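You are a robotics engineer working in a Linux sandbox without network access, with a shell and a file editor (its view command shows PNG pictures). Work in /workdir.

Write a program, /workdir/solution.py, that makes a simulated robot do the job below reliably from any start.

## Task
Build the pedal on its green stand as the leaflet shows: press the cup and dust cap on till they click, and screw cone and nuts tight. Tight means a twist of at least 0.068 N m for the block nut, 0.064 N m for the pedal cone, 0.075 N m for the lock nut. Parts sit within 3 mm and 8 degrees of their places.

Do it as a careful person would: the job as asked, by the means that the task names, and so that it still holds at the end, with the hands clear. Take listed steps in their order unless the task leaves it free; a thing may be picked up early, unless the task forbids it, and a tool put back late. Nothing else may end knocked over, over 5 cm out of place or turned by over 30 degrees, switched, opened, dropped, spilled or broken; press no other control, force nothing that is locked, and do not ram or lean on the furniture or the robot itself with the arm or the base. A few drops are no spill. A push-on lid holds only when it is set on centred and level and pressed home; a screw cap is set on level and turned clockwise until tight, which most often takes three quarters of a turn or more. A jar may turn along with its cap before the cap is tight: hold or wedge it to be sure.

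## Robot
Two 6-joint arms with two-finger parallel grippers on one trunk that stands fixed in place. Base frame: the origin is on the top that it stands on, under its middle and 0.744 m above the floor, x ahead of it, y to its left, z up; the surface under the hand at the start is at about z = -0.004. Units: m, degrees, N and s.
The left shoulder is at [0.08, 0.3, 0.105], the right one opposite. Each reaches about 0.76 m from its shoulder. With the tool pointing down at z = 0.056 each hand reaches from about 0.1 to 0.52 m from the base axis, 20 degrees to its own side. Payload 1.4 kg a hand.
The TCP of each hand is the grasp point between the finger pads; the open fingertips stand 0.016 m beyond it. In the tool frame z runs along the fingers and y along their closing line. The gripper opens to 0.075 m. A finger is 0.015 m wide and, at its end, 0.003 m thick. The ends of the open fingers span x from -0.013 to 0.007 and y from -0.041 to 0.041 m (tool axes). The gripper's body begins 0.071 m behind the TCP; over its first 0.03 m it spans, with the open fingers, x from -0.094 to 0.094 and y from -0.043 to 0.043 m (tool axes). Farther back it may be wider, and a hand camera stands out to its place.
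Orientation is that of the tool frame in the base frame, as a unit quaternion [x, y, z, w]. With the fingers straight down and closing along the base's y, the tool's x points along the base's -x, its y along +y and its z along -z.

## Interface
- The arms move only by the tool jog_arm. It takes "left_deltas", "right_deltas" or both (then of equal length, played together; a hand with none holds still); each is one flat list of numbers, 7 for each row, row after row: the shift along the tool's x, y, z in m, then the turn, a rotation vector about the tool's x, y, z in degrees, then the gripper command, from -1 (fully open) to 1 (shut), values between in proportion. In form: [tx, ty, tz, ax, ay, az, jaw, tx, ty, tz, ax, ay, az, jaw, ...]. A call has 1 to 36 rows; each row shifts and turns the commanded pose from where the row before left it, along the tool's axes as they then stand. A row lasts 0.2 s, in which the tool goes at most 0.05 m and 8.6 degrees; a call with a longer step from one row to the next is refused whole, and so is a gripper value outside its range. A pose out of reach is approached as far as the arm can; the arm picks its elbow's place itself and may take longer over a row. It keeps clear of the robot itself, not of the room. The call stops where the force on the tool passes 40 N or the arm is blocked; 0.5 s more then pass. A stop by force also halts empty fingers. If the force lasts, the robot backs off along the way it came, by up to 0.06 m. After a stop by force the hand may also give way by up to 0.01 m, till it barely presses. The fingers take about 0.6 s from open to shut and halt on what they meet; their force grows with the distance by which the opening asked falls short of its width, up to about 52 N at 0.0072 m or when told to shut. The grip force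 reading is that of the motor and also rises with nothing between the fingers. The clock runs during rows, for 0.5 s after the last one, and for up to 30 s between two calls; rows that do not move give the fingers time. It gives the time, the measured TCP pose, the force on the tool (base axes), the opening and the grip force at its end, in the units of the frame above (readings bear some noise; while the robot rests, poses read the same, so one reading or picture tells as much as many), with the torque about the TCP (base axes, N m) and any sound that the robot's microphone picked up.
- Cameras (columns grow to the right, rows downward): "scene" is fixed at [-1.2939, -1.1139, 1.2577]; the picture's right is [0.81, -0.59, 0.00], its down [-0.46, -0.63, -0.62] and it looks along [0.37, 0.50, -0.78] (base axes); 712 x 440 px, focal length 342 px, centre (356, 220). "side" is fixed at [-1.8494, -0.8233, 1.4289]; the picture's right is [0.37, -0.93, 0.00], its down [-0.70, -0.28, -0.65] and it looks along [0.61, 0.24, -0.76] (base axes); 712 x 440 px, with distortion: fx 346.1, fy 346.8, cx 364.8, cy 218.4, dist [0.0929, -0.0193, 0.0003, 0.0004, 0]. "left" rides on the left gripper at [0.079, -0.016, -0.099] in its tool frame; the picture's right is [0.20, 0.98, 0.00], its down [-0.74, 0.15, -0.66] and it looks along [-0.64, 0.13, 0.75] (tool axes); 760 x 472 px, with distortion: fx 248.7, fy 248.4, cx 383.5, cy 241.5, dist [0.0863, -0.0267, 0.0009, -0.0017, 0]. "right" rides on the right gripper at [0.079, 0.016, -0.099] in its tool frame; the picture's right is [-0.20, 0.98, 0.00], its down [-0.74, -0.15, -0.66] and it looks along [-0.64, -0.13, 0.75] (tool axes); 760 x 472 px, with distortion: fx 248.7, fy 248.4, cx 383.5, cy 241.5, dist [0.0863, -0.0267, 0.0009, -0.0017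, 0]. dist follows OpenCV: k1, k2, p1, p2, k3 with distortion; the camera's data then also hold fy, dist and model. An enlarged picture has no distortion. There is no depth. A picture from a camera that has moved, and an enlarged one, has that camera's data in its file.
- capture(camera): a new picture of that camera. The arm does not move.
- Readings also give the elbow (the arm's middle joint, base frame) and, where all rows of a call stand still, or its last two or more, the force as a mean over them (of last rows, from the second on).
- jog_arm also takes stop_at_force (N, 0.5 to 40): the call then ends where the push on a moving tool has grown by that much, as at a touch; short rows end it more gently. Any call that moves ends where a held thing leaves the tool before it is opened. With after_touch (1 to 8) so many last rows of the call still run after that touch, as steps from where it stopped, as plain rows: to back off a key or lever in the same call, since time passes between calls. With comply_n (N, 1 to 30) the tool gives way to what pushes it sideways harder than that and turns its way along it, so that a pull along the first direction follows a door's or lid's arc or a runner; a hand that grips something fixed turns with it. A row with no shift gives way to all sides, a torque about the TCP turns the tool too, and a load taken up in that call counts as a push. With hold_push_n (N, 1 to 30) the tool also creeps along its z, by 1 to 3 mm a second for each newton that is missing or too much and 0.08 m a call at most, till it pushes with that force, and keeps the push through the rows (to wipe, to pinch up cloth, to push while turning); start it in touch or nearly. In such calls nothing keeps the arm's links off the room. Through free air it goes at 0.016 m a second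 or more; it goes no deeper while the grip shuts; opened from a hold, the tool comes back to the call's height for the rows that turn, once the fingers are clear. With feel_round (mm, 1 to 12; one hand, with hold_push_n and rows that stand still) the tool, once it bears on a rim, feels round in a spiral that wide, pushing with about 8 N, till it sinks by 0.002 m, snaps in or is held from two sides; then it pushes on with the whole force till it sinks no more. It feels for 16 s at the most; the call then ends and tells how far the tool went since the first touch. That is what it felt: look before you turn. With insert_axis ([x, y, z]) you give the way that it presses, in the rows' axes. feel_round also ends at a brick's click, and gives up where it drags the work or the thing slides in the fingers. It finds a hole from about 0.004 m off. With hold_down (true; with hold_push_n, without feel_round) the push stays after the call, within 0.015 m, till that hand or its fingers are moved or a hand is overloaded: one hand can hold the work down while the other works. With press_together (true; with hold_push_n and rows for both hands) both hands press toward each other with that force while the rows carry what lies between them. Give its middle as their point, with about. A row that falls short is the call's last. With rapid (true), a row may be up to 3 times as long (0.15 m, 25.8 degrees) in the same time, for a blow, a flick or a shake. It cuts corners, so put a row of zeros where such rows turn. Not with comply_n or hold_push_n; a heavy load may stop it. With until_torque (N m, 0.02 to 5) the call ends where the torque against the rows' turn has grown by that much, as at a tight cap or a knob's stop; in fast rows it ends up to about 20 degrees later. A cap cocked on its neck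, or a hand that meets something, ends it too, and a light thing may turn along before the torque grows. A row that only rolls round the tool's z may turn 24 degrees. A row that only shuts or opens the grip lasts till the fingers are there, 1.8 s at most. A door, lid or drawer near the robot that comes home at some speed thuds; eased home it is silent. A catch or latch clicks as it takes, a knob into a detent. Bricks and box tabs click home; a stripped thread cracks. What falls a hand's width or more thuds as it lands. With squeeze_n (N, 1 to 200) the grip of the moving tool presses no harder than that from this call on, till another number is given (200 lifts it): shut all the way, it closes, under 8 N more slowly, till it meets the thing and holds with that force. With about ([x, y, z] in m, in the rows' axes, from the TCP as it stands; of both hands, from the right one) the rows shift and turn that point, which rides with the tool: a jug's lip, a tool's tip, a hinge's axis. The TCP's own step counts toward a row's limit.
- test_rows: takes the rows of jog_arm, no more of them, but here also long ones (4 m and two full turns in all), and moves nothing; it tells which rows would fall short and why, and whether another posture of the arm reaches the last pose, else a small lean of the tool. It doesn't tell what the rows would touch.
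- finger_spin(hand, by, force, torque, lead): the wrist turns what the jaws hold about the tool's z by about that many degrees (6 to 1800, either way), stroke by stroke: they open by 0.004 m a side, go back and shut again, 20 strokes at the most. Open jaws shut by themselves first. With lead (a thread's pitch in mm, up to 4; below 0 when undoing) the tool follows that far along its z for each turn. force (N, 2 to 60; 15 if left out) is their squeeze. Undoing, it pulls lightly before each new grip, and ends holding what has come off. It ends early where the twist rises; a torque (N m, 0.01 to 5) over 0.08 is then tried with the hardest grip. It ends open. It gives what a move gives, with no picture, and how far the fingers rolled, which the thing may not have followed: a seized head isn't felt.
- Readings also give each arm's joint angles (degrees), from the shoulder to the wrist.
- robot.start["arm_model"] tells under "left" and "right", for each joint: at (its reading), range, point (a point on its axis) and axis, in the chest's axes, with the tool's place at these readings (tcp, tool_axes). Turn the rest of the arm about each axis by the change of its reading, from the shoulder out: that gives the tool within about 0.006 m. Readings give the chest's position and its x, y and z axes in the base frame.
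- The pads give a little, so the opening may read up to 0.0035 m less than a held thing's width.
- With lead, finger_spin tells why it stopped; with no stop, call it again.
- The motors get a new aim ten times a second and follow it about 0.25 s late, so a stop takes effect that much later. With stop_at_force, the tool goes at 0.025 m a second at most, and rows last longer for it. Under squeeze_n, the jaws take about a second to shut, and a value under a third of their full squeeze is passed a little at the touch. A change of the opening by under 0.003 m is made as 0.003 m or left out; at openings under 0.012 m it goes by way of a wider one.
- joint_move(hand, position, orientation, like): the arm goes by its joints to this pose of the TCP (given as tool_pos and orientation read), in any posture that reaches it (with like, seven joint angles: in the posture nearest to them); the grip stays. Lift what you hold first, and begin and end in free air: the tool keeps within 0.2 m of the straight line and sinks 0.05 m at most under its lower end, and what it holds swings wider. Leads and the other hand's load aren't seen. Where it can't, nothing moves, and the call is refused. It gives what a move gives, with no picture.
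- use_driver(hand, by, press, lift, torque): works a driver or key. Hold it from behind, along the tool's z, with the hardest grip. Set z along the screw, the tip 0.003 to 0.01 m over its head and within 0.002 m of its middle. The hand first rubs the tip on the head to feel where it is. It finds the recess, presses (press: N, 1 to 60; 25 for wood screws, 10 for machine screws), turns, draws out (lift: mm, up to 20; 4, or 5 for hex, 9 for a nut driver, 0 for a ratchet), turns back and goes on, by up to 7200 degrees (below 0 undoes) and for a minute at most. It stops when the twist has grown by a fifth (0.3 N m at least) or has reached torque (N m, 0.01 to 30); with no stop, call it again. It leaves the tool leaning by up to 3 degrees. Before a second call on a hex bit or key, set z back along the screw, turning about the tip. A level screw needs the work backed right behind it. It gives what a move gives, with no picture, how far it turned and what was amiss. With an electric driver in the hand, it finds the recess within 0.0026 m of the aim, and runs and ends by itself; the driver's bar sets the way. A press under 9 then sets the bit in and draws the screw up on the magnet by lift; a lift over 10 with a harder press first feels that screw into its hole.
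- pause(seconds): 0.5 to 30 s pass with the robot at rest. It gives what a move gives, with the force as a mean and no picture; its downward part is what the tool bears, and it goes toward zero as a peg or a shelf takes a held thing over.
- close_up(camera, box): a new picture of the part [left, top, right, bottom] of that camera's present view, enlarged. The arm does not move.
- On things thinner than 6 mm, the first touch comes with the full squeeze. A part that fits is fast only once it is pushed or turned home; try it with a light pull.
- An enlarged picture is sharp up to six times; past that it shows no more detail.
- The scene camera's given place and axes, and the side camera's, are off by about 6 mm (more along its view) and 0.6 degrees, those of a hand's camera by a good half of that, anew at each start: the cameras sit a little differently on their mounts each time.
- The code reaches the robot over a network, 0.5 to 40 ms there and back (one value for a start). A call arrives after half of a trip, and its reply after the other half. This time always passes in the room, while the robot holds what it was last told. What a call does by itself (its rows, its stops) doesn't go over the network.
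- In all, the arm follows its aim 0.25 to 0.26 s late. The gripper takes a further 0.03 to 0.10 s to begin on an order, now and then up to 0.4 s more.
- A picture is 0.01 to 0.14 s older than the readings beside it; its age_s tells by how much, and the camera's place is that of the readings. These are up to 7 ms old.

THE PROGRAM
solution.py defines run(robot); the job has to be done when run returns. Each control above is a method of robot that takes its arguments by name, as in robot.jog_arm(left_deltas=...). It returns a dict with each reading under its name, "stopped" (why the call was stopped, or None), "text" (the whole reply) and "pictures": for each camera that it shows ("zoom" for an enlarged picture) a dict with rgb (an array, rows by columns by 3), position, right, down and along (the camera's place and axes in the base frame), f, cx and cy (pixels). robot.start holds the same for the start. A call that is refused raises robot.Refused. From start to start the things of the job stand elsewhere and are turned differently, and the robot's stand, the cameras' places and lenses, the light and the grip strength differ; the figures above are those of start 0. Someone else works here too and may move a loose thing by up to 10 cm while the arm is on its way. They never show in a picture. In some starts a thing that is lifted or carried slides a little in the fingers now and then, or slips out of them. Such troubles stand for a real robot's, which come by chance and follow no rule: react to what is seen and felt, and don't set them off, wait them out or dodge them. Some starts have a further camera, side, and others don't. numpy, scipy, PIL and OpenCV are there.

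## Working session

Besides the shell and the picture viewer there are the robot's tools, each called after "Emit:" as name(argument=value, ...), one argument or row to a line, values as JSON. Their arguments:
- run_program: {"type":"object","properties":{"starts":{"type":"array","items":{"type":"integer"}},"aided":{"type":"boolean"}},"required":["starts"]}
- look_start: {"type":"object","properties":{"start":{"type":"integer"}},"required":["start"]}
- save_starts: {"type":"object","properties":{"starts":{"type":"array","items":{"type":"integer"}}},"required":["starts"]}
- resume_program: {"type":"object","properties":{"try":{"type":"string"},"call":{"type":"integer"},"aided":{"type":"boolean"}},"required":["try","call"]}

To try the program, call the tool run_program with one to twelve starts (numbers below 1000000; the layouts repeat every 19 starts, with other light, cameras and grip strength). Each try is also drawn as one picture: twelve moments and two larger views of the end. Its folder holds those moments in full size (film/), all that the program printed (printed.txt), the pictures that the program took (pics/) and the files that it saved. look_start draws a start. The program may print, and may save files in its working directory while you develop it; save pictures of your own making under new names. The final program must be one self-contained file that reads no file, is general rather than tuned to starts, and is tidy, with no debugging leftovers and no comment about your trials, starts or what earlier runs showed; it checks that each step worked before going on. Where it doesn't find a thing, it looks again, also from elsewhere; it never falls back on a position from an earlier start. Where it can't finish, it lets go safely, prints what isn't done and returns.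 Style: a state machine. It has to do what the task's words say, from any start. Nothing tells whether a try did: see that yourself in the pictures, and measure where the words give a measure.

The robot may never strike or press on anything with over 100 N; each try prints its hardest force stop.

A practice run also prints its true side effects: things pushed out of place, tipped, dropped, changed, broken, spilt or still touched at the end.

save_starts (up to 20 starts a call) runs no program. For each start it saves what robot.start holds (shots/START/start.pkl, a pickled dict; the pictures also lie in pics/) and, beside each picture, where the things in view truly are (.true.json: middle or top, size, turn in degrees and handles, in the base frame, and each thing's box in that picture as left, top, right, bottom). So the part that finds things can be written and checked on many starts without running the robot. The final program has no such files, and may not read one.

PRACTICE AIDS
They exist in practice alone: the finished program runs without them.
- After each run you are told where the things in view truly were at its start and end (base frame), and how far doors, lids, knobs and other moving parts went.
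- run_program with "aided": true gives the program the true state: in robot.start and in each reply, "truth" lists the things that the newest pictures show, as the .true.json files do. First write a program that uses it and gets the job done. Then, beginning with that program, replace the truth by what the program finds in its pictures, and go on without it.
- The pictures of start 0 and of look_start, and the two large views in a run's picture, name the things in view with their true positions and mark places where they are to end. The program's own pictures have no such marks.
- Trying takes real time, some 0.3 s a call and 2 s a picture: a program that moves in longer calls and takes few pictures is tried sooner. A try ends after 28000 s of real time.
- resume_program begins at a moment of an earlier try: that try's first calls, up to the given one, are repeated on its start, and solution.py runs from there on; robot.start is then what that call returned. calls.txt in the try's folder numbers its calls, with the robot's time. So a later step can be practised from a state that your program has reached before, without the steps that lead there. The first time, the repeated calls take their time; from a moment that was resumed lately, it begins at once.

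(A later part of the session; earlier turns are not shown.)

```bash
cd /workdir; ls; ls src dev bak runs | head -150; wc -l src/*
```

```text
bak
dev
pics
runs
shots
solution.py
src
start0
summ.py
bak:
src_010
src_018
src_019
src_021a
src_024
src_027
src_028b

dev:
an2.pkl
b21.py
b22.py
b23.py
build.py
bundle.py
camv.py
ck.py
cl.py
common.py
ed.py
en.py
exp20.py
exp25.py
fake.py
far.py
fv.py
fv2.py
go
lg
log.txt
mont.py
old
ov.py
plans.py
q1.py
q2.py
q3.py
q4.py
q5.py
q6.py
q7.py
rec.py
replay.py
rf.py
sc
scores.py
short.py
show.py
sim.py
st
standfits.pkl
t1.pkl
t10.py
t11.py
t20.py
t8.py
t9.py
top.py
tq.py
tr.py
tt.py
why.py
why2.py

runs:
002_start6
003_start6
004_start6
005_start4
005_start6
006_start14
006_start2
006_start22
006_start7
007_start2
007_start7
008_start0
008_start15
008_start4
008_start8
009_start11
009_start15
009_start6
009_start8
010_start18
010_start4
011_start18
012_start18
013_start18
014_start18
015_start18
016_start18
017_start18
018_start18
019_start0
019_start1
019_start10
019_start11
019_start14
019_start15
019_start16
019_start2
019_start4
019_start5
019_start6
019_start7
020_start0
023_start31
024_start19
024_start20
024_start22
024_start24
024_start25
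024_start26
024_start28
024_start30
024_start33
024_start34
024_start37
024_start51
025_start30
026_start30
028_start16
028_start21
028_start23
028_start29
028_start44
028_start45
028_start49
028_start52
028_start53
028_start60
028_start66
028_start89
sim11
sim14
sim15
sim18
sim2
sim5
sim6

src:
0_head.py
a_geom.py
b_shape.py
c_kit.py
d_view.py
e_kin.py
     7 src/0_head.py
   112 src/a_geom.py
   217 src/b_shape.py
   265 src/c_kit.py
   190 src/d_view.py
   106 src/e_kin.py
   277 src/f_arm.py
    94 src/g_find.py
   267 src/h_cell.py
   155 src/i_gauge.py
   326 src/j_plan.py
   268 src/k_skill.py
   143 src/l_fix.py
   201 src/m_search.py
   184 src/n_job.py
  2812 total
```

```bash
cd /workdir; cat src/0_head.py src/a_geom.py src/b_shape.py src/c_kit.py
```

```text
"""Builds a rubber-block pedal on its stand with two soft arms.

Both arms first calibrate themselves against the stand with their hand cameras. Every part is then found by fitting
its outline to close pictures, picked up, regripped if need be, and threaded on while the other hand's camera watches
from aside. Nuts are screwed in strokes about their axis until the twist is felt, and push fits are pressed until they
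click. The class Job at the end is the state machine that strings these skills together.
"""
import contextlib
import copy
import enum
import itertools
from collections.abc import Sequence
from dataclasses import dataclass, field, replace
from functools import cached_property

import cv2
import numpy as np
from numpy.linalg import inv as inverse
from scipy.linalg import block_diag
from scipy.spatial import ConvexHull, KDTree
from scipy.spatial.transform import Rotation

MM = 1e-3
DEG = np.pi / 180
EX, EY, EZ = np.eye(3)


# ---------------------------------------------------------------- geometry

def unit(v):
    v = np.asarray(v, float)
    return v / np.maximum(np.linalg.norm(v, axis=-1, keepdims=True), 1e-12)


def norm(v):
    return float(np.linalg.norm(v))


def wrap(angle, period=2 * np.pi):
    return (angle + period / 2) % period - period / 2


def heading(v):
    return float(np.arctan2(v[1], v[0]))


def level(azimuth):
    return np.array([np.cos(azimuth), np.sin(azimuth), 0.0])


def rotation(vector):
    return cv2.Rodrigues(np.asarray(vector, float))[0]


def rotation_vector(matrix):
    return Rotation.from_matrix(matrix).as_rotvec()


def skew(v):
    return np.array([[0, -v[2], v[1]], [v[2], 0, -v[0]], [-v[1], v[0], 0]], float)


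def upright(axis):
    """The least turn that takes z onto axis."""
    hinge = np.cross(EZ, axis)
    return rotation((unit(hinge) if norm(hinge) > 1e-9 else EX) * np.arctan2(norm(hinge), axis[2]))


def pose(position=(0, 0, 0), axes=None):
    result = np.eye(4)
    result[:3, 3] = position
    if axes is not None:
        result[:3, :3] = axes
    return result


def apply(frame, points):
    return np.asarray(points, float) @ frame[:3, :3].T + frame[:3, 3]


def levelled(frame):
    return pose(frame[:3, 3], rotation(EZ * heading(frame[:3, 0])))


def shifted(frame, by):
    return pose(by) @ frame


def turned(frame, vector, about):
    turn = rotation(vector)
    return pose(about - turn @ about, turn) @ frame


def nudged(frame, twist):
    """The frame after a shift and a turn about its own origin, both in the outer axes."""
    return pose(frame[:3, 3] + twist[:3], rotation(twist[3:]) @ frame[:3, :3])


def difference(frame, reference):
    """The twist that nudges reference onto frame."""
    return np.r_[frame[:3, 3] - reference[:3, 3], rotation_vector(frame[:3, :3] @ reference[:3, :3].T)]


def lever(arm):
    """Maps the twist of a body at one point to its twist at the point that lies arm from there."""
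    result = np.eye(6)
    result[:3, 3:] = -skew(arm)
    return result


def spread(shift, turn):
    return np.diag(np.r_[np.broadcast_to(shift, 3), np.broadcast_to(turn, 3)] ** 2.0)


def hand_axes(azimuth, tilt):
    """Fingers that lean by tilt from straight down toward azimuth and close along a level line."""
    return rotation(EZ * azimuth) @ rotation(-EY * tilt) @ np.diag([-1.0, 1.0, -1.0])
def trace(*a):  # DEV
    with open("log.txt", "a") as f: print(*a, file=f)  # DEV
from a_geom import *


# ---------------------------------------------------------------- shapes

class Shape:
    """A solid made of convex pieces, with the edges by which it is known in a picture. Sizes in mm."""

    def __init__(self, step):
        self.step = step
        self.points = np.zeros((0, 3))
        self.tangents = np.zeros((0, 3))
        self.cones = []
        self.balls = []
        self.ribs = []  # upright rows of points that count as edges only where they are the outermost
        self.pieces = []
        self.hulls = []
        self.corners = np.zeros((0, 3))

    def _edge(self, points, tangents):
        self.points = np.vstack([self.points, points * MM])
        self.tangents = np.vstack([self.tangents, np.broadcast_to(unit(tangents), points.shape)])
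        return self

    def _fractions(self, length, least=1):
        count = max(least, round(length / self.step))
        return (np.arange(count) + 0.5) / count

    def line(self, start, end):
        start, end = np.array(start, float), np.array(end, float)
        return self._edge(start + self._fractions(norm(end - start))[:, None] * (end - start), end - start)

    def ring(self, radius, z, x=0.0, start=0.0, sweep=2 * np.pi):
        angle = start + sweep * self._fractions(sweep * radius, round(2 * sweep))
        c, s = np.cos(angle), np.sin(angle)
        return self._edge(np.c_[x + radius * c, radius * s, z + 0 * c], np.c_[-s, c, 0 * c])

    def solid(self, corners):
        corners = np.array(corners, float) * MM
        self.pieces.append(ConvexHull(corners))
        self.hulls.append(np.unique(self.pieces[-1].equations.round(7), axis=0))
        self.corners = np.vstack([self.corners, corners])
        return self

    def lathe(self, profile, x=0.0, smooth=()):
        """A round body from (radius, z) pairs, bottom up; at the pairs numbered in smooth no edge shows."""
        angle = np.arange(16) * np.pi / 8
        for i, (radius, z) in enumerate(profile):
            if i not in smooth:
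                self.ring(radius, z, x)
        for (r0, z0), (r1, z1) in zip(profile, profile[1:]):
            if z1 > z0:
                self.cones.append((x, r0, z0, r1, z1))
                self.solid([(x + r * np.cos(a), r * np.sin(a), z) for r, z in ((r0, z0), (r1, z1)) for a in angle])
        return self

    def tube(self, inner, outer, low, high):
        self.cones.append((0, outer, low, outer, high))
        for pair in itertools.pairwise(np.linspace(0, 2 * np.pi, 13)):
            self.solid([r * level(angle) + z * EZ for angle in pair for r in (inner + 0.2, outer) for z in (low, high)])
        return self.ring(outer, low).ring(outer, high).ring(inner, high)

    def ball(self, centre, radius):
        self.balls.append((centre, radius))
        return self.solid(centre + radius * unit([n for n in itertools.product((-1, 0, 1), repeat=3) if any(n)]))

    def prism(self, polygon, low, high, upright_edges=True):
        for a, b in zip(polygon, np.roll(polygon, 1, axis=0)):
            self.line((*a, low), (*b, low)).line((*a, high), (*b, high))
            if upright_edges:
                self.line((*a, low), (*a, high))
        return self.solid([(*p, z) for p in polygon for z in (low, high)])

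    def edges(self, eye):
        """Points and tangents of the fixed edges and of the round sides' outline as seen from eye."""
        points, tangents = [self.points], [self.tangents]
        for x, r0, z0, r1, z1 in self.cones:
            to_eye = eye / MM - (x, 0, z0)
            cosine = (r0 + (r1 - r0) * to_eye[2] / (z1 - z0)) / max(norm(to_eye[:2]), 1e-6)
            if abs(cosine) < 1:
                along = self._fractions(np.hypot(r1 - r0, z1 - z0))[:, None]
                for sign in (-1, 1):
                    out = level(heading(to_eye) + sign * np.arccos(cosine))
                    start, end = r0 * out + (x, 0, z0), r1 * out + (x, 0, z1)
                    points.append((start + along * (end - start)) * MM)
                    tangents.append(np.tile(unit(end - start), (len(along), 1)))
        for centre, radius in self.balls:
            axes = upright(eye / MM - centre)
            out = np.array([level(angle) for angle in np.arange(8) * np.pi / 4]) @ axes.T
            points.append((centre + radius * out) * MM)
            tangents.append(np.cross(axes[:, 2], out))
        ribs = sorted(self.ribs, key=lambda rib: wrap(heading(eye / MM - rib[0]) - heading(eye)))
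        for rib in ribs[:1] + ribs[-1:]:
            points.append(rib * MM)
            tangents.append(np.tile(EZ, (len(rib), 1)))
        return np.vstack(points), np.vstack(tangents)

    @cached_property
    def box(self):
        return self.corners.min(axis=0), self.corners.max(axis=0)

    @cached_property
    def middle(self):
        return sum(self.box) / 2

    @cached_property
    def radius(self):
        return float(np.linalg.norm(self.corners - self.middle, axis=1).max())

    @cached_property
    def bevelled(self):
        """The pieces' planes, with further ones that touch their sharp corners."""
        normals = unit([n for n in itertools.product((-1, 0, 1), repeat=3) if 0 < np.count_nonzero(n) < 3])
        return [np.vstack([planes, np.c_[normals, -(normals @ piece.points.T).max(axis=1)]])
                for planes, piece in zip(self.hulls, self.pieces)]

    @cached_property
    def wires(self):
        """Points along all edges of the convex pieces."""
        spacing, points = np.clip(self.radius / 16, 3 * MM, 15 * MM), [self.corners]
        for hull in self.pieces:
            for face, corners in enumerate(hull.simplices):
                for k, neighbour in enumerate(hull.neighbors[face]):
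                    if neighbour > face and hull.equations[face, :3] @ hull.equations[neighbour, :3] < 0.999:
                        start, end = hull.points[np.delete(corners, k)]
                        points.append(np.linspace(start, end, int(norm(end - start) / spacing) + 2)[1:-1])
        points = np.vstack(points)
        return points[np.unique(np.round(2 * points / spacing), axis=0, return_index=True)[1]]

    def hides(self, points, eye, margin):
        """Which of the points this solid, grown by margin, hides from eye."""
        result = np.zeros(len(points), bool)
        sight = eye - points
        nearest = np.clip(((self.middle - points) * sight).sum(axis=1) / (sight ** 2).sum(axis=1), 0, 1)
        passing = np.linalg.norm(points + nearest[:, None] * sight - self.middle, axis=1) < self.radius + margin
        points = points[passing]
        for hull in self.hulls if len(points) else ():
            near = points @ hull[:, :3].T + hull[:, 3] - margin
            rise = hull[:, :3] @ eye + hull[:, 3] - margin - near
            rise[np.abs(rise) < 1e-12] = 1e-12
            crossing = -near / rise
            enter = np.where(rise < 0, crossing, 0.0).max(axis=1, initial=0.0)
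            leave = np.where(rise > 0, crossing, 1.0).min(axis=1, initial=1.0)
            result[passing] |= enter < leave
        return result

    def box_gap(self, points):
        return np.linalg.norm(points - np.clip(points, *self.box), axis=-1)

    def gap(self, points, enough):
        """About the least distance between the points and this solid, or enough if it is more than that."""
        points = points[self.box_gap(points) <= max(enough, 0)]
        for planes in self.bevelled if len(points) else ():
            enough = (points @ planes[:, :3].T + planes[:, 3]).max(axis=1).min(initial=enough)
        return enough


def rectangle(half_x, half_y, x=0.0):
    return np.array([(x + half_x, half_y), (x - half_x, half_y), (x - half_x, -half_y), (x + half_x, -half_y)])


def hexagon(flats):
    return np.array([level(a)[:2] for a in (np.arange(6) + 0.5) * np.pi / 3]) * flats / np.sqrt(3)


def stadium(half_span, radius):
    arc = np.array([level(a)[:2] for a in np.linspace(-np.pi / 2, np.pi / 2, 13)]) * radius + (half_span, 0)
    return np.vstack([arc, -arc])


def hidden(points, eye, bodies, margin):
    """Which of the points the bodies, a list of (shape, pose), hide from eye."""
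    result = np.zeros(len(points), bool)
    for shape, frame in bodies:
        back = inverse(frame)
        result |= shape.hides(apply(back, points), apply(back, eye), margin)
    return result


def visible_edges(bodies, eye, blockers=()):
    """Edge points and tangents of the bodies that neither they nor the blockers hide."""
    points, tangents = [], []
    for shape, frame in bodies:
        p, t = shape.edges(apply(inverse(frame), eye))
        points.append(apply(frame, p))
        tangents.append(t @ frame[:3, :3].T)
    points, tangents = np.vstack(points), np.vstack(tangents)
    for group, margin in ((bodies, -0.08 * MM), (blockers, 0.4 * MM)):
        shown = ~hidden(points, eye, group, margin)
        points, tangents = points[shown], tangents[shown]
    return points, tangents


def clearance(bodies, others, enough):
    """The least distance between two lists of bodies, or enough if it is more than that."""
    for shape, frame in bodies:
        for other, other_frame in others:
            between = inverse(other_frame) @ frame
            if other.box_gap(apply(between, shape.middle)) - shape.radius < max(enough, 0):
                enough = other.gap(apply(between, shape.wires), enough)
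                enough = shape.gap(apply(inverse(between), other.wires), enough)
    return enough


def tightness(*pairs):
    """How far (bodies, others, least, ample) fall short of ample room in mm; None if any has less than the least."""
    total = 0.0
    for bodies, others, least, ample in pairs:
        room = clearance(bodies, others, ample * MM) / MM
        if room < least:
            return None
        total += 0.5 * (ample - room) / (ample - least)
    return total


def placed(bodies, frame):
    return [(shape, frame @ own) for shape, own in bodies]
from b_shape import *


# ---------------------------------------------------------------- the robot's and the kit's bodies

def finger_shape(side):
    """One finger in the hand's axes, with its pad in the plane y = 0."""
    shape = Shape(1).line((-4.3, 0, 16), (-37.9, 0.27 * side, -21))
    shape.line((6.5, 3.15 * side, 15), (7.2, 7.6 * side, -11.3)).line((7.2, 7.6 * side, -11.3), (7.4, 11.5 * side, -21))
    shape.step = 0.3
    shape.line((6.5, 0, 16), (-4.3, 0, 16)).line((6.5, 0, 16), (6.5, 2.5 * side, 16))
    sections = [(16, -4.3, 6.5, 3.0), (-11.3, -29.1, 7.2, 7.6), (-21, -37.9, 7.4, 11.5), (-56, -72, 8, 28), (-71, -88, 8, 8)]
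    for pair in zip(sections, sections[1:]):
        shape.solid([(x, y * side, z) for z, far, near, thick in pair for x in (far, near) for y in (0, thick)])
    return shape


def box_shape(x, y, z):
    return Shape(10).solid(list(itertools.product(x, y, z)))


def add_plate(shape, low, high):
    """The outline that both plates of the pedal have."""
    neck = np.arcsin(9.45 / 14)
    for z, side in itertools.product((low, high), (-1, 1)):
        shape.ring(9, z, 26 * side, -side * np.pi / 2, np.pi)
        shape.ring(14, z, 0, neck + (side < 0) * np.pi, np.pi - 2 * neck)
        for y in (-1, 1):
            shape.line((14 * side * np.cos(neck), 9.45 * y, z), (26 * side, 9 * y, z))
    shape.solid([(*p, z) for p in stadium(26, 9) for z in (low, high)])
    return shape.lathe([(14, low), (14, high)], smooth=(0, 1))


def stand_shape():
    shape = Shape(2).prism(rectangle(54.7, 39.7), 2.5, 18.6).lathe([(16, 18.6), (16, 34.1)])
    for side in (-1, 1):
        shape.prism(rectangle(4.9, 11.7, 29 * side), 18.6, 52.6)
    shape.step = 1.2
    for side in (-1, 1):
        shape.lathe([(2.5, 55.5), (2.5, 137.6), (2.5, 146.75), (1.45, 148)], 26 * side, smooth=(2,))
    shape.lathe([(4.5, 65), (4.5, 138), (3.9, 139), (3.9, 163.5), (2.9, 165)], smooth=(0, 2, 3))
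    return add_plate(shape, 53, 55.5)


def leaflet_shape():
    (front, low), (back, high) = LEAFLET_SHEET
    shape = Shape(10).solid([(x, y, z) for x in (-210, 210) for y, z in ((front, low), (97, 0), (97, high), (back, high))])
    for x, y, z in ((-210, front, low), (210, back, high)):
        shape.line((x, front, low), (x, back, high)).line((-210, y, z), (210, y, z))
    return shape


FINGERS = {side: finger_shape(side) for side in (-1, 1)}
PAD = np.array([1.1, 0, 10.6]) * MM
TIP_CORNERS = np.array([(-4.3, 0, 16), (6.5, 0, 16)]) * MM
PALM = box_shape((-94, 8), (-45, 45), (-100, -71)).lathe([(38, -195), (38, -100)], -44)
CAMERA_CASE = box_shape((-22, 22), (-22, 50), (-26, -1))
LINK_RADII = (45, 42, 38)
POLE = Shape(10).lathe([(60, -10), (60, 30)]).lathe([(25, 30), (25, 700)])
PLINTH = box_shape((-52, 52), (-112, 112), (-67, -45))
STAND = stand_shape()
BOARD_HALF = np.array([280, 110]) * MM
TABLE_LEVEL = -12 * MM
BOARD = Shape(8).prism(rectangle(*BOARD_HALF / MM), TABLE_LEVEL / MM, 0)
PEG = Shape(10).lathe([(4, 0), (4, 16)])
HERE = np.eye(4)
LEAFLET_SHEET = np.array([(-95, 4), (76, 263)])
LEAFLET = leaflet_shape()
TABLE = box_shape((-700, 700), (-500, 400), (-60, -12))
WALL = box_shape((-700, 900), (390, 600), (0, 800))
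CLUTTER = box_shape((-700, 700), (-500, 400), (-60, 85))


def block_shape():
    quarters = [rotation(EZ * k * np.pi / 2) for k in range(4)]
    shape = Shape(1).prism([(turn @ (11.13, y, 0))[:2] for turn in quarters for y in (-8.4, 8.4)], 0, 80, upright_edges=False)
    for turn in quarters[:2]:
        shape.solid([turn @ corner for corner in itertools.product((-11.9, 11.9), (-6.85, 6.85), (5, 75))])
    treads = (np.linspace(8, 72, 8)[:, None] + np.linspace(-2, 2, 5)).ravel()
    shape.ribs = [turn @ (x, y * side, 0) + np.outer(treads, EZ)
                  for turn in quarters for x, y in ((11.13, 8.4), (11.9, 6.85)) for side in (-1, 1)]
    return shape.ring(2.9, 0).ring(2.9, 80)


def plate_shape():
    shape = add_plate(Shape(1), 0.15, 2.35)
    for (radius, x), z in itertools.product([(2.9, -26), (6.85, 0), (2.9, 26)], (0.15, 2.35)):
        shape.ring(radius, z, x)
    return shape


def nut_shape(flats, height, bore):
    return Shape(0.5).prism(hexagon(flats), 0, height).ring(bore, 0).ring(bore, height)


def cage_shape():
    shape = Shape(0.6).lathe([(8.83, 1.65), (8.83, 2.35)]).ring(4.5, 1.65).ring(4.5, 2.35)
    for k in range(11):
        shape.ball(6.8 * level(k * 2 * np.pi / 11) + 2 * EZ, 1.83)
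    return shape


@dataclass(frozen=True)
class Band:
    """A place on a part where fingers can close. Sizes in mm, angles in degrees."""
    width: float
    turns: Sequence  # the turns about the part's axis at which they can
    lowest: float  # how far down the fingertips reach when they come from above
    highest: float  # and how far up when they come from below
    x: float = 0.0
    cost: float = 0.0  # how much less sure the hold is


@dataclass(frozen=True, eq=False)
class Kind:
    """A kind of part. Its frame lies in the middle of its underside as it is built in."""
    name: str
    shape: Shape
    folds: int  # how many turns about its axis look alike; 0 if all do
    reversible: bool
    rests: Sequence  # the tilts of its axis at which it can lie, in degrees
    bands: Sequence
    clarity: float  # the share of its edges that a picture of it usually shows
    squeeze: float = 18.0

    @property
    def height(self):
        return self.shape.box[1][2]

    @property
    def thin(self):
        return self.height < 5 * MM

    @property
    def keyed(self):
        """Whether its turn about its axis matters on the pedal."""
        return self.folds in (2, 4)

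    @property
    def swivels(self):
        """Whether it turns between the pads at the least touch."""
        return self.thin and not self.keyed

    def spins(self, spacing):
        """Turns about its axis, about spacing apart, that make it look different."""
        count = round(2 * np.pi / self.folds / spacing) if self.folds else 1
        return [pose(axes=rotation(EZ * 2 * np.pi * (k - count // 2) / max(count * self.folds, 1))) for k in range(count)]

    def attitudes(self, tilt, spacing):
        """Its frames at one tilt for all headings, with its middle over the origin and its lowest point at z = 0."""
        tilted = pose(axes=rotation(EY * tilt * DEG))
        if tilt % 180 == 0:
            frames = [spin @ tilted for spin in self.spins(spacing)]
        else:
            frames = [pose(axes=rotation(EZ * yaw)) @ tilted @ roll for roll in self.spins(45 * DEG)[::-1]
                      for yaw in np.arange(0, np.pi * (2 - self.reversible), spacing)]
        return [shifted(frame, -np.r_[apply(frame, self.shape.middle)[:2], apply(frame, self.shape.corners)[:, 2].min()])
                for frame in frames]


ALL_ROUND, FOUR_FLATS, SIX_FLATS = range(0, 360, 15), range(0, 360, 90), range(30, 360, 60)
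BARREL = Kind("barrel", Shape(1).lathe([(8.73, 0), (8.73, 80)]).ring(6.63, 0).ring(6.63, 80),
              0, True, (0, 90), [Band(17.5, ALL_ROUND, 55, 25)], 0.68, 30)
BLOCK = Kind("tread block", block_shape(), 4, True, (0, 90),
             [Band(23, FOUR_FLATS, 55, 25), Band(23, FOUR_FLATS, 68, 12, cost=0.5), Band(23, FOUR_FLATS, 60, 20, -5, 1),
              Band(27.6, range(45, 360, 90), 55, 25, cost=2)], 0.78, 35)
PLATE = Kind("end plate", plate_shape(), 2, True, (0,),
             [Band(18.4, (0, 180), -under, 2.5 + under, x, cost) for under, cost in ((5, 0), (-0.2, 3)) for x in (-21, 21)], 0.7)
NUT = Kind("block nut", nut_shape(10, 6.9, 2.76), 6, True, (0, 90),
           [Band(10, SIX_FLATS, -1, 8), Band(10, SIX_FLATS, 1, 6, cost=0.5)], 0.7)
CUP = Kind("cup", Shape(0.8).lathe([(6.4, 0), (6.4, 6), (13, 6), (13, 8)]).tube(9.77, 11.1, 8, 14).ring(4.9, 0),
           0, False, (0, 180, 42, 108), [Band(22.2, ALL_ROUND, 10, None), Band(26, ALL_ROUND, None, 13, cost=0.5)], 0.58)
CAGE = Kind("ball cage", cage_shape(), 11, True, (0,),
            [Band(17.6, ALL_ROUND, -3.5, 7.5), Band(17.6, ALL_ROUND, 0.4, 3.6, cost=0.5)], 0.54)
CONE = Kind("cone", Shape(0.6).prism(hexagon(14), 2.6, 9.4).lathe([(5.5, 0), (8.55, 2.6)]).ring(4.23, 9.4).ring(4.23, 0),
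            6, False, (0, 180, 103), [Band(14, SIX_FLATS, 3.2, None), Band(17, ALL_ROUND, None, 5, cost=0.5)], 0.6)
WASHER = Kind("washer", Shape(0.5).lathe([(8, 0.2), (8, 1.35)]).ring(4.22, 0.2).ring(4.22, 1.35),
              0, True, (0,), [Band(16, ALL_ROUND, -5, 6.5), Band(16, ALL_ROUND, 0.1, 1.5, cost=0.5)], 0.56)
LOCK_NUT = Kind("lock nut", nut_shape(12, 6.5, 4.18), 6, True, (0, 90),
                [Band(12, SIX_FLATS, 0.5, 6), Band(12, SIX_FLATS, 1.5, 5, cost=0.5)], 0.62)
CAP = Kind("dust cap", Shape(0.8).lathe([(13, 0), (13, 22), (10.65, 26)], smooth=(1,)).ring(11.9, 0),
           0, False, (0, 180, 90), [Band(26, ALL_ROUND, 8, 14)], 0.6, 25)


@dataclass(frozen=True, eq=False)
class Step:
    """One step of the leaflet. Lengths in mm."""
    kind: Kind
    x: float  # which of the two rods and the spindle takes the part
    mouths: tuple  # the heights at which it has to find its way over or into something
    rest: float  # the height to which it slides
    seat: float  # the height at which it ends
    peg: tuple  # where the board has a peg for it
    fixing: str = None
    hold: Band = None  # where the fingers screw or press it
    floor: float = 0.0  # and how low their tips may come for that
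    torque: float = 0.0

    @property
    def pegged(self):
        """Whether the part is kept on its peg, rather than left about."""
        return self.kind not in (BLOCK, CUP, CAP)

    def frame(self, height=None, yaw=0.0):
        return pose((self.x * MM, 0, self.seat * MM if height is None else height), rotation(EZ * yaw))

    def held_at(self, height, yaw):
        """The frame for the fingers to go by when the part is at this height."""
        return self.frame(max(height, (self.floor - self.hold.lowest) * MM), yaw)


STEPS = [Step(BARREL, 0, (165,), 55.5, 55.5, (-115, 50, 0)),
         Step(BLOCK, -26, (148,), 55.5, 55.5, (-235, 50, 0)),
         Step(BLOCK, 26, (148,), 55.5, 55.5, (-175, 50, 0)),
         Step(PLATE, 0, (165, 148), 135.5, 135.5, (-150, -45, 9)),
         Step(NUT, -26, (148,), 143, 138, (-240, -70, 6), "screw", Band(10, SIX_FLATS, -1, None), 139, 0.068),
         Step(NUT, 26, (148,), 143, 138, (-240, -20, 6), "screw", Band(10, SIX_FLATS, -1, None), 139, 0.068),
         Step(CUP, 0, (165,), 134, 132, (110, 50, 4), "press", Band(22.2, ALL_ROUND, 10.4, None)),
         Step(CAGE, 0, (165,), 141, 141, (170, 50, 8)),
         Step(CONE, 0, (165,), 150.6, 144.7, (230, 50, 5), "screw", Band(14, SIX_FLATS, 2.8, None), 147.3, 0.064),
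         Step(WASHER, 0, (165,), 154.6, 154.6, (110, -40, 9)),
         Step(LOCK_NUT, 0, (165,), 162, 156.5, (170, -40, 6), "screw", Band(12, SIX_FLATS, -1, None), 157.8, 0.075),
         Step(CAP, 0, (165, 146), 142.4, 140.2, (230, -40, 0), "press", Band(0, ALL_ROUND, 27, None))]


@dataclass(eq=False)
class Part:
    """A part, with its pose on the board or, while an arm holds it, in that hand."""
    kind: Kind
    frame: np.ndarray = None
    doubt: np.ndarray = None
    holder: object = None
    band: Band = None
    step: Step = None
    last_seen: np.ndarray = None
    clarity: dict = field(default_factory=dict)  # how well it has last shown in the hand, for each arm's camera

    @property
    def shape(self):
        return self.kind.shape

    @property
    def place(self):
        return self.holder.hand @ self.frame if self.holder else self.frame

    def pass_to(self, holder, frame):
        if self.holder:
            self.holder.part = None
        if holder:
            holder.part = self
        self.holder, self.frame, self.step, self.clarity = holder, frame, None, {}

    def build_in(self, step, height, yaw):
        self.pass_to(None, step.frame(height, yaw))
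        self.step = step

    def lose(self):
        self.last_seen = self.place[:3, 3]
        self.pass_to(None, None)


def resting_doubt(kind, frame, shift):
    """The doubt about a part that lies on something."""
    carry, lean = lever(-frame[:3, :3] @ kind.shape.middle), 1 if abs(frame[2, 2]) > 0.95 else 4
    return carry @ spread(np.array([shift, shift, 2.5 * MM]), np.array([lean, lean, 6]) * DEG) @ carry.T
```

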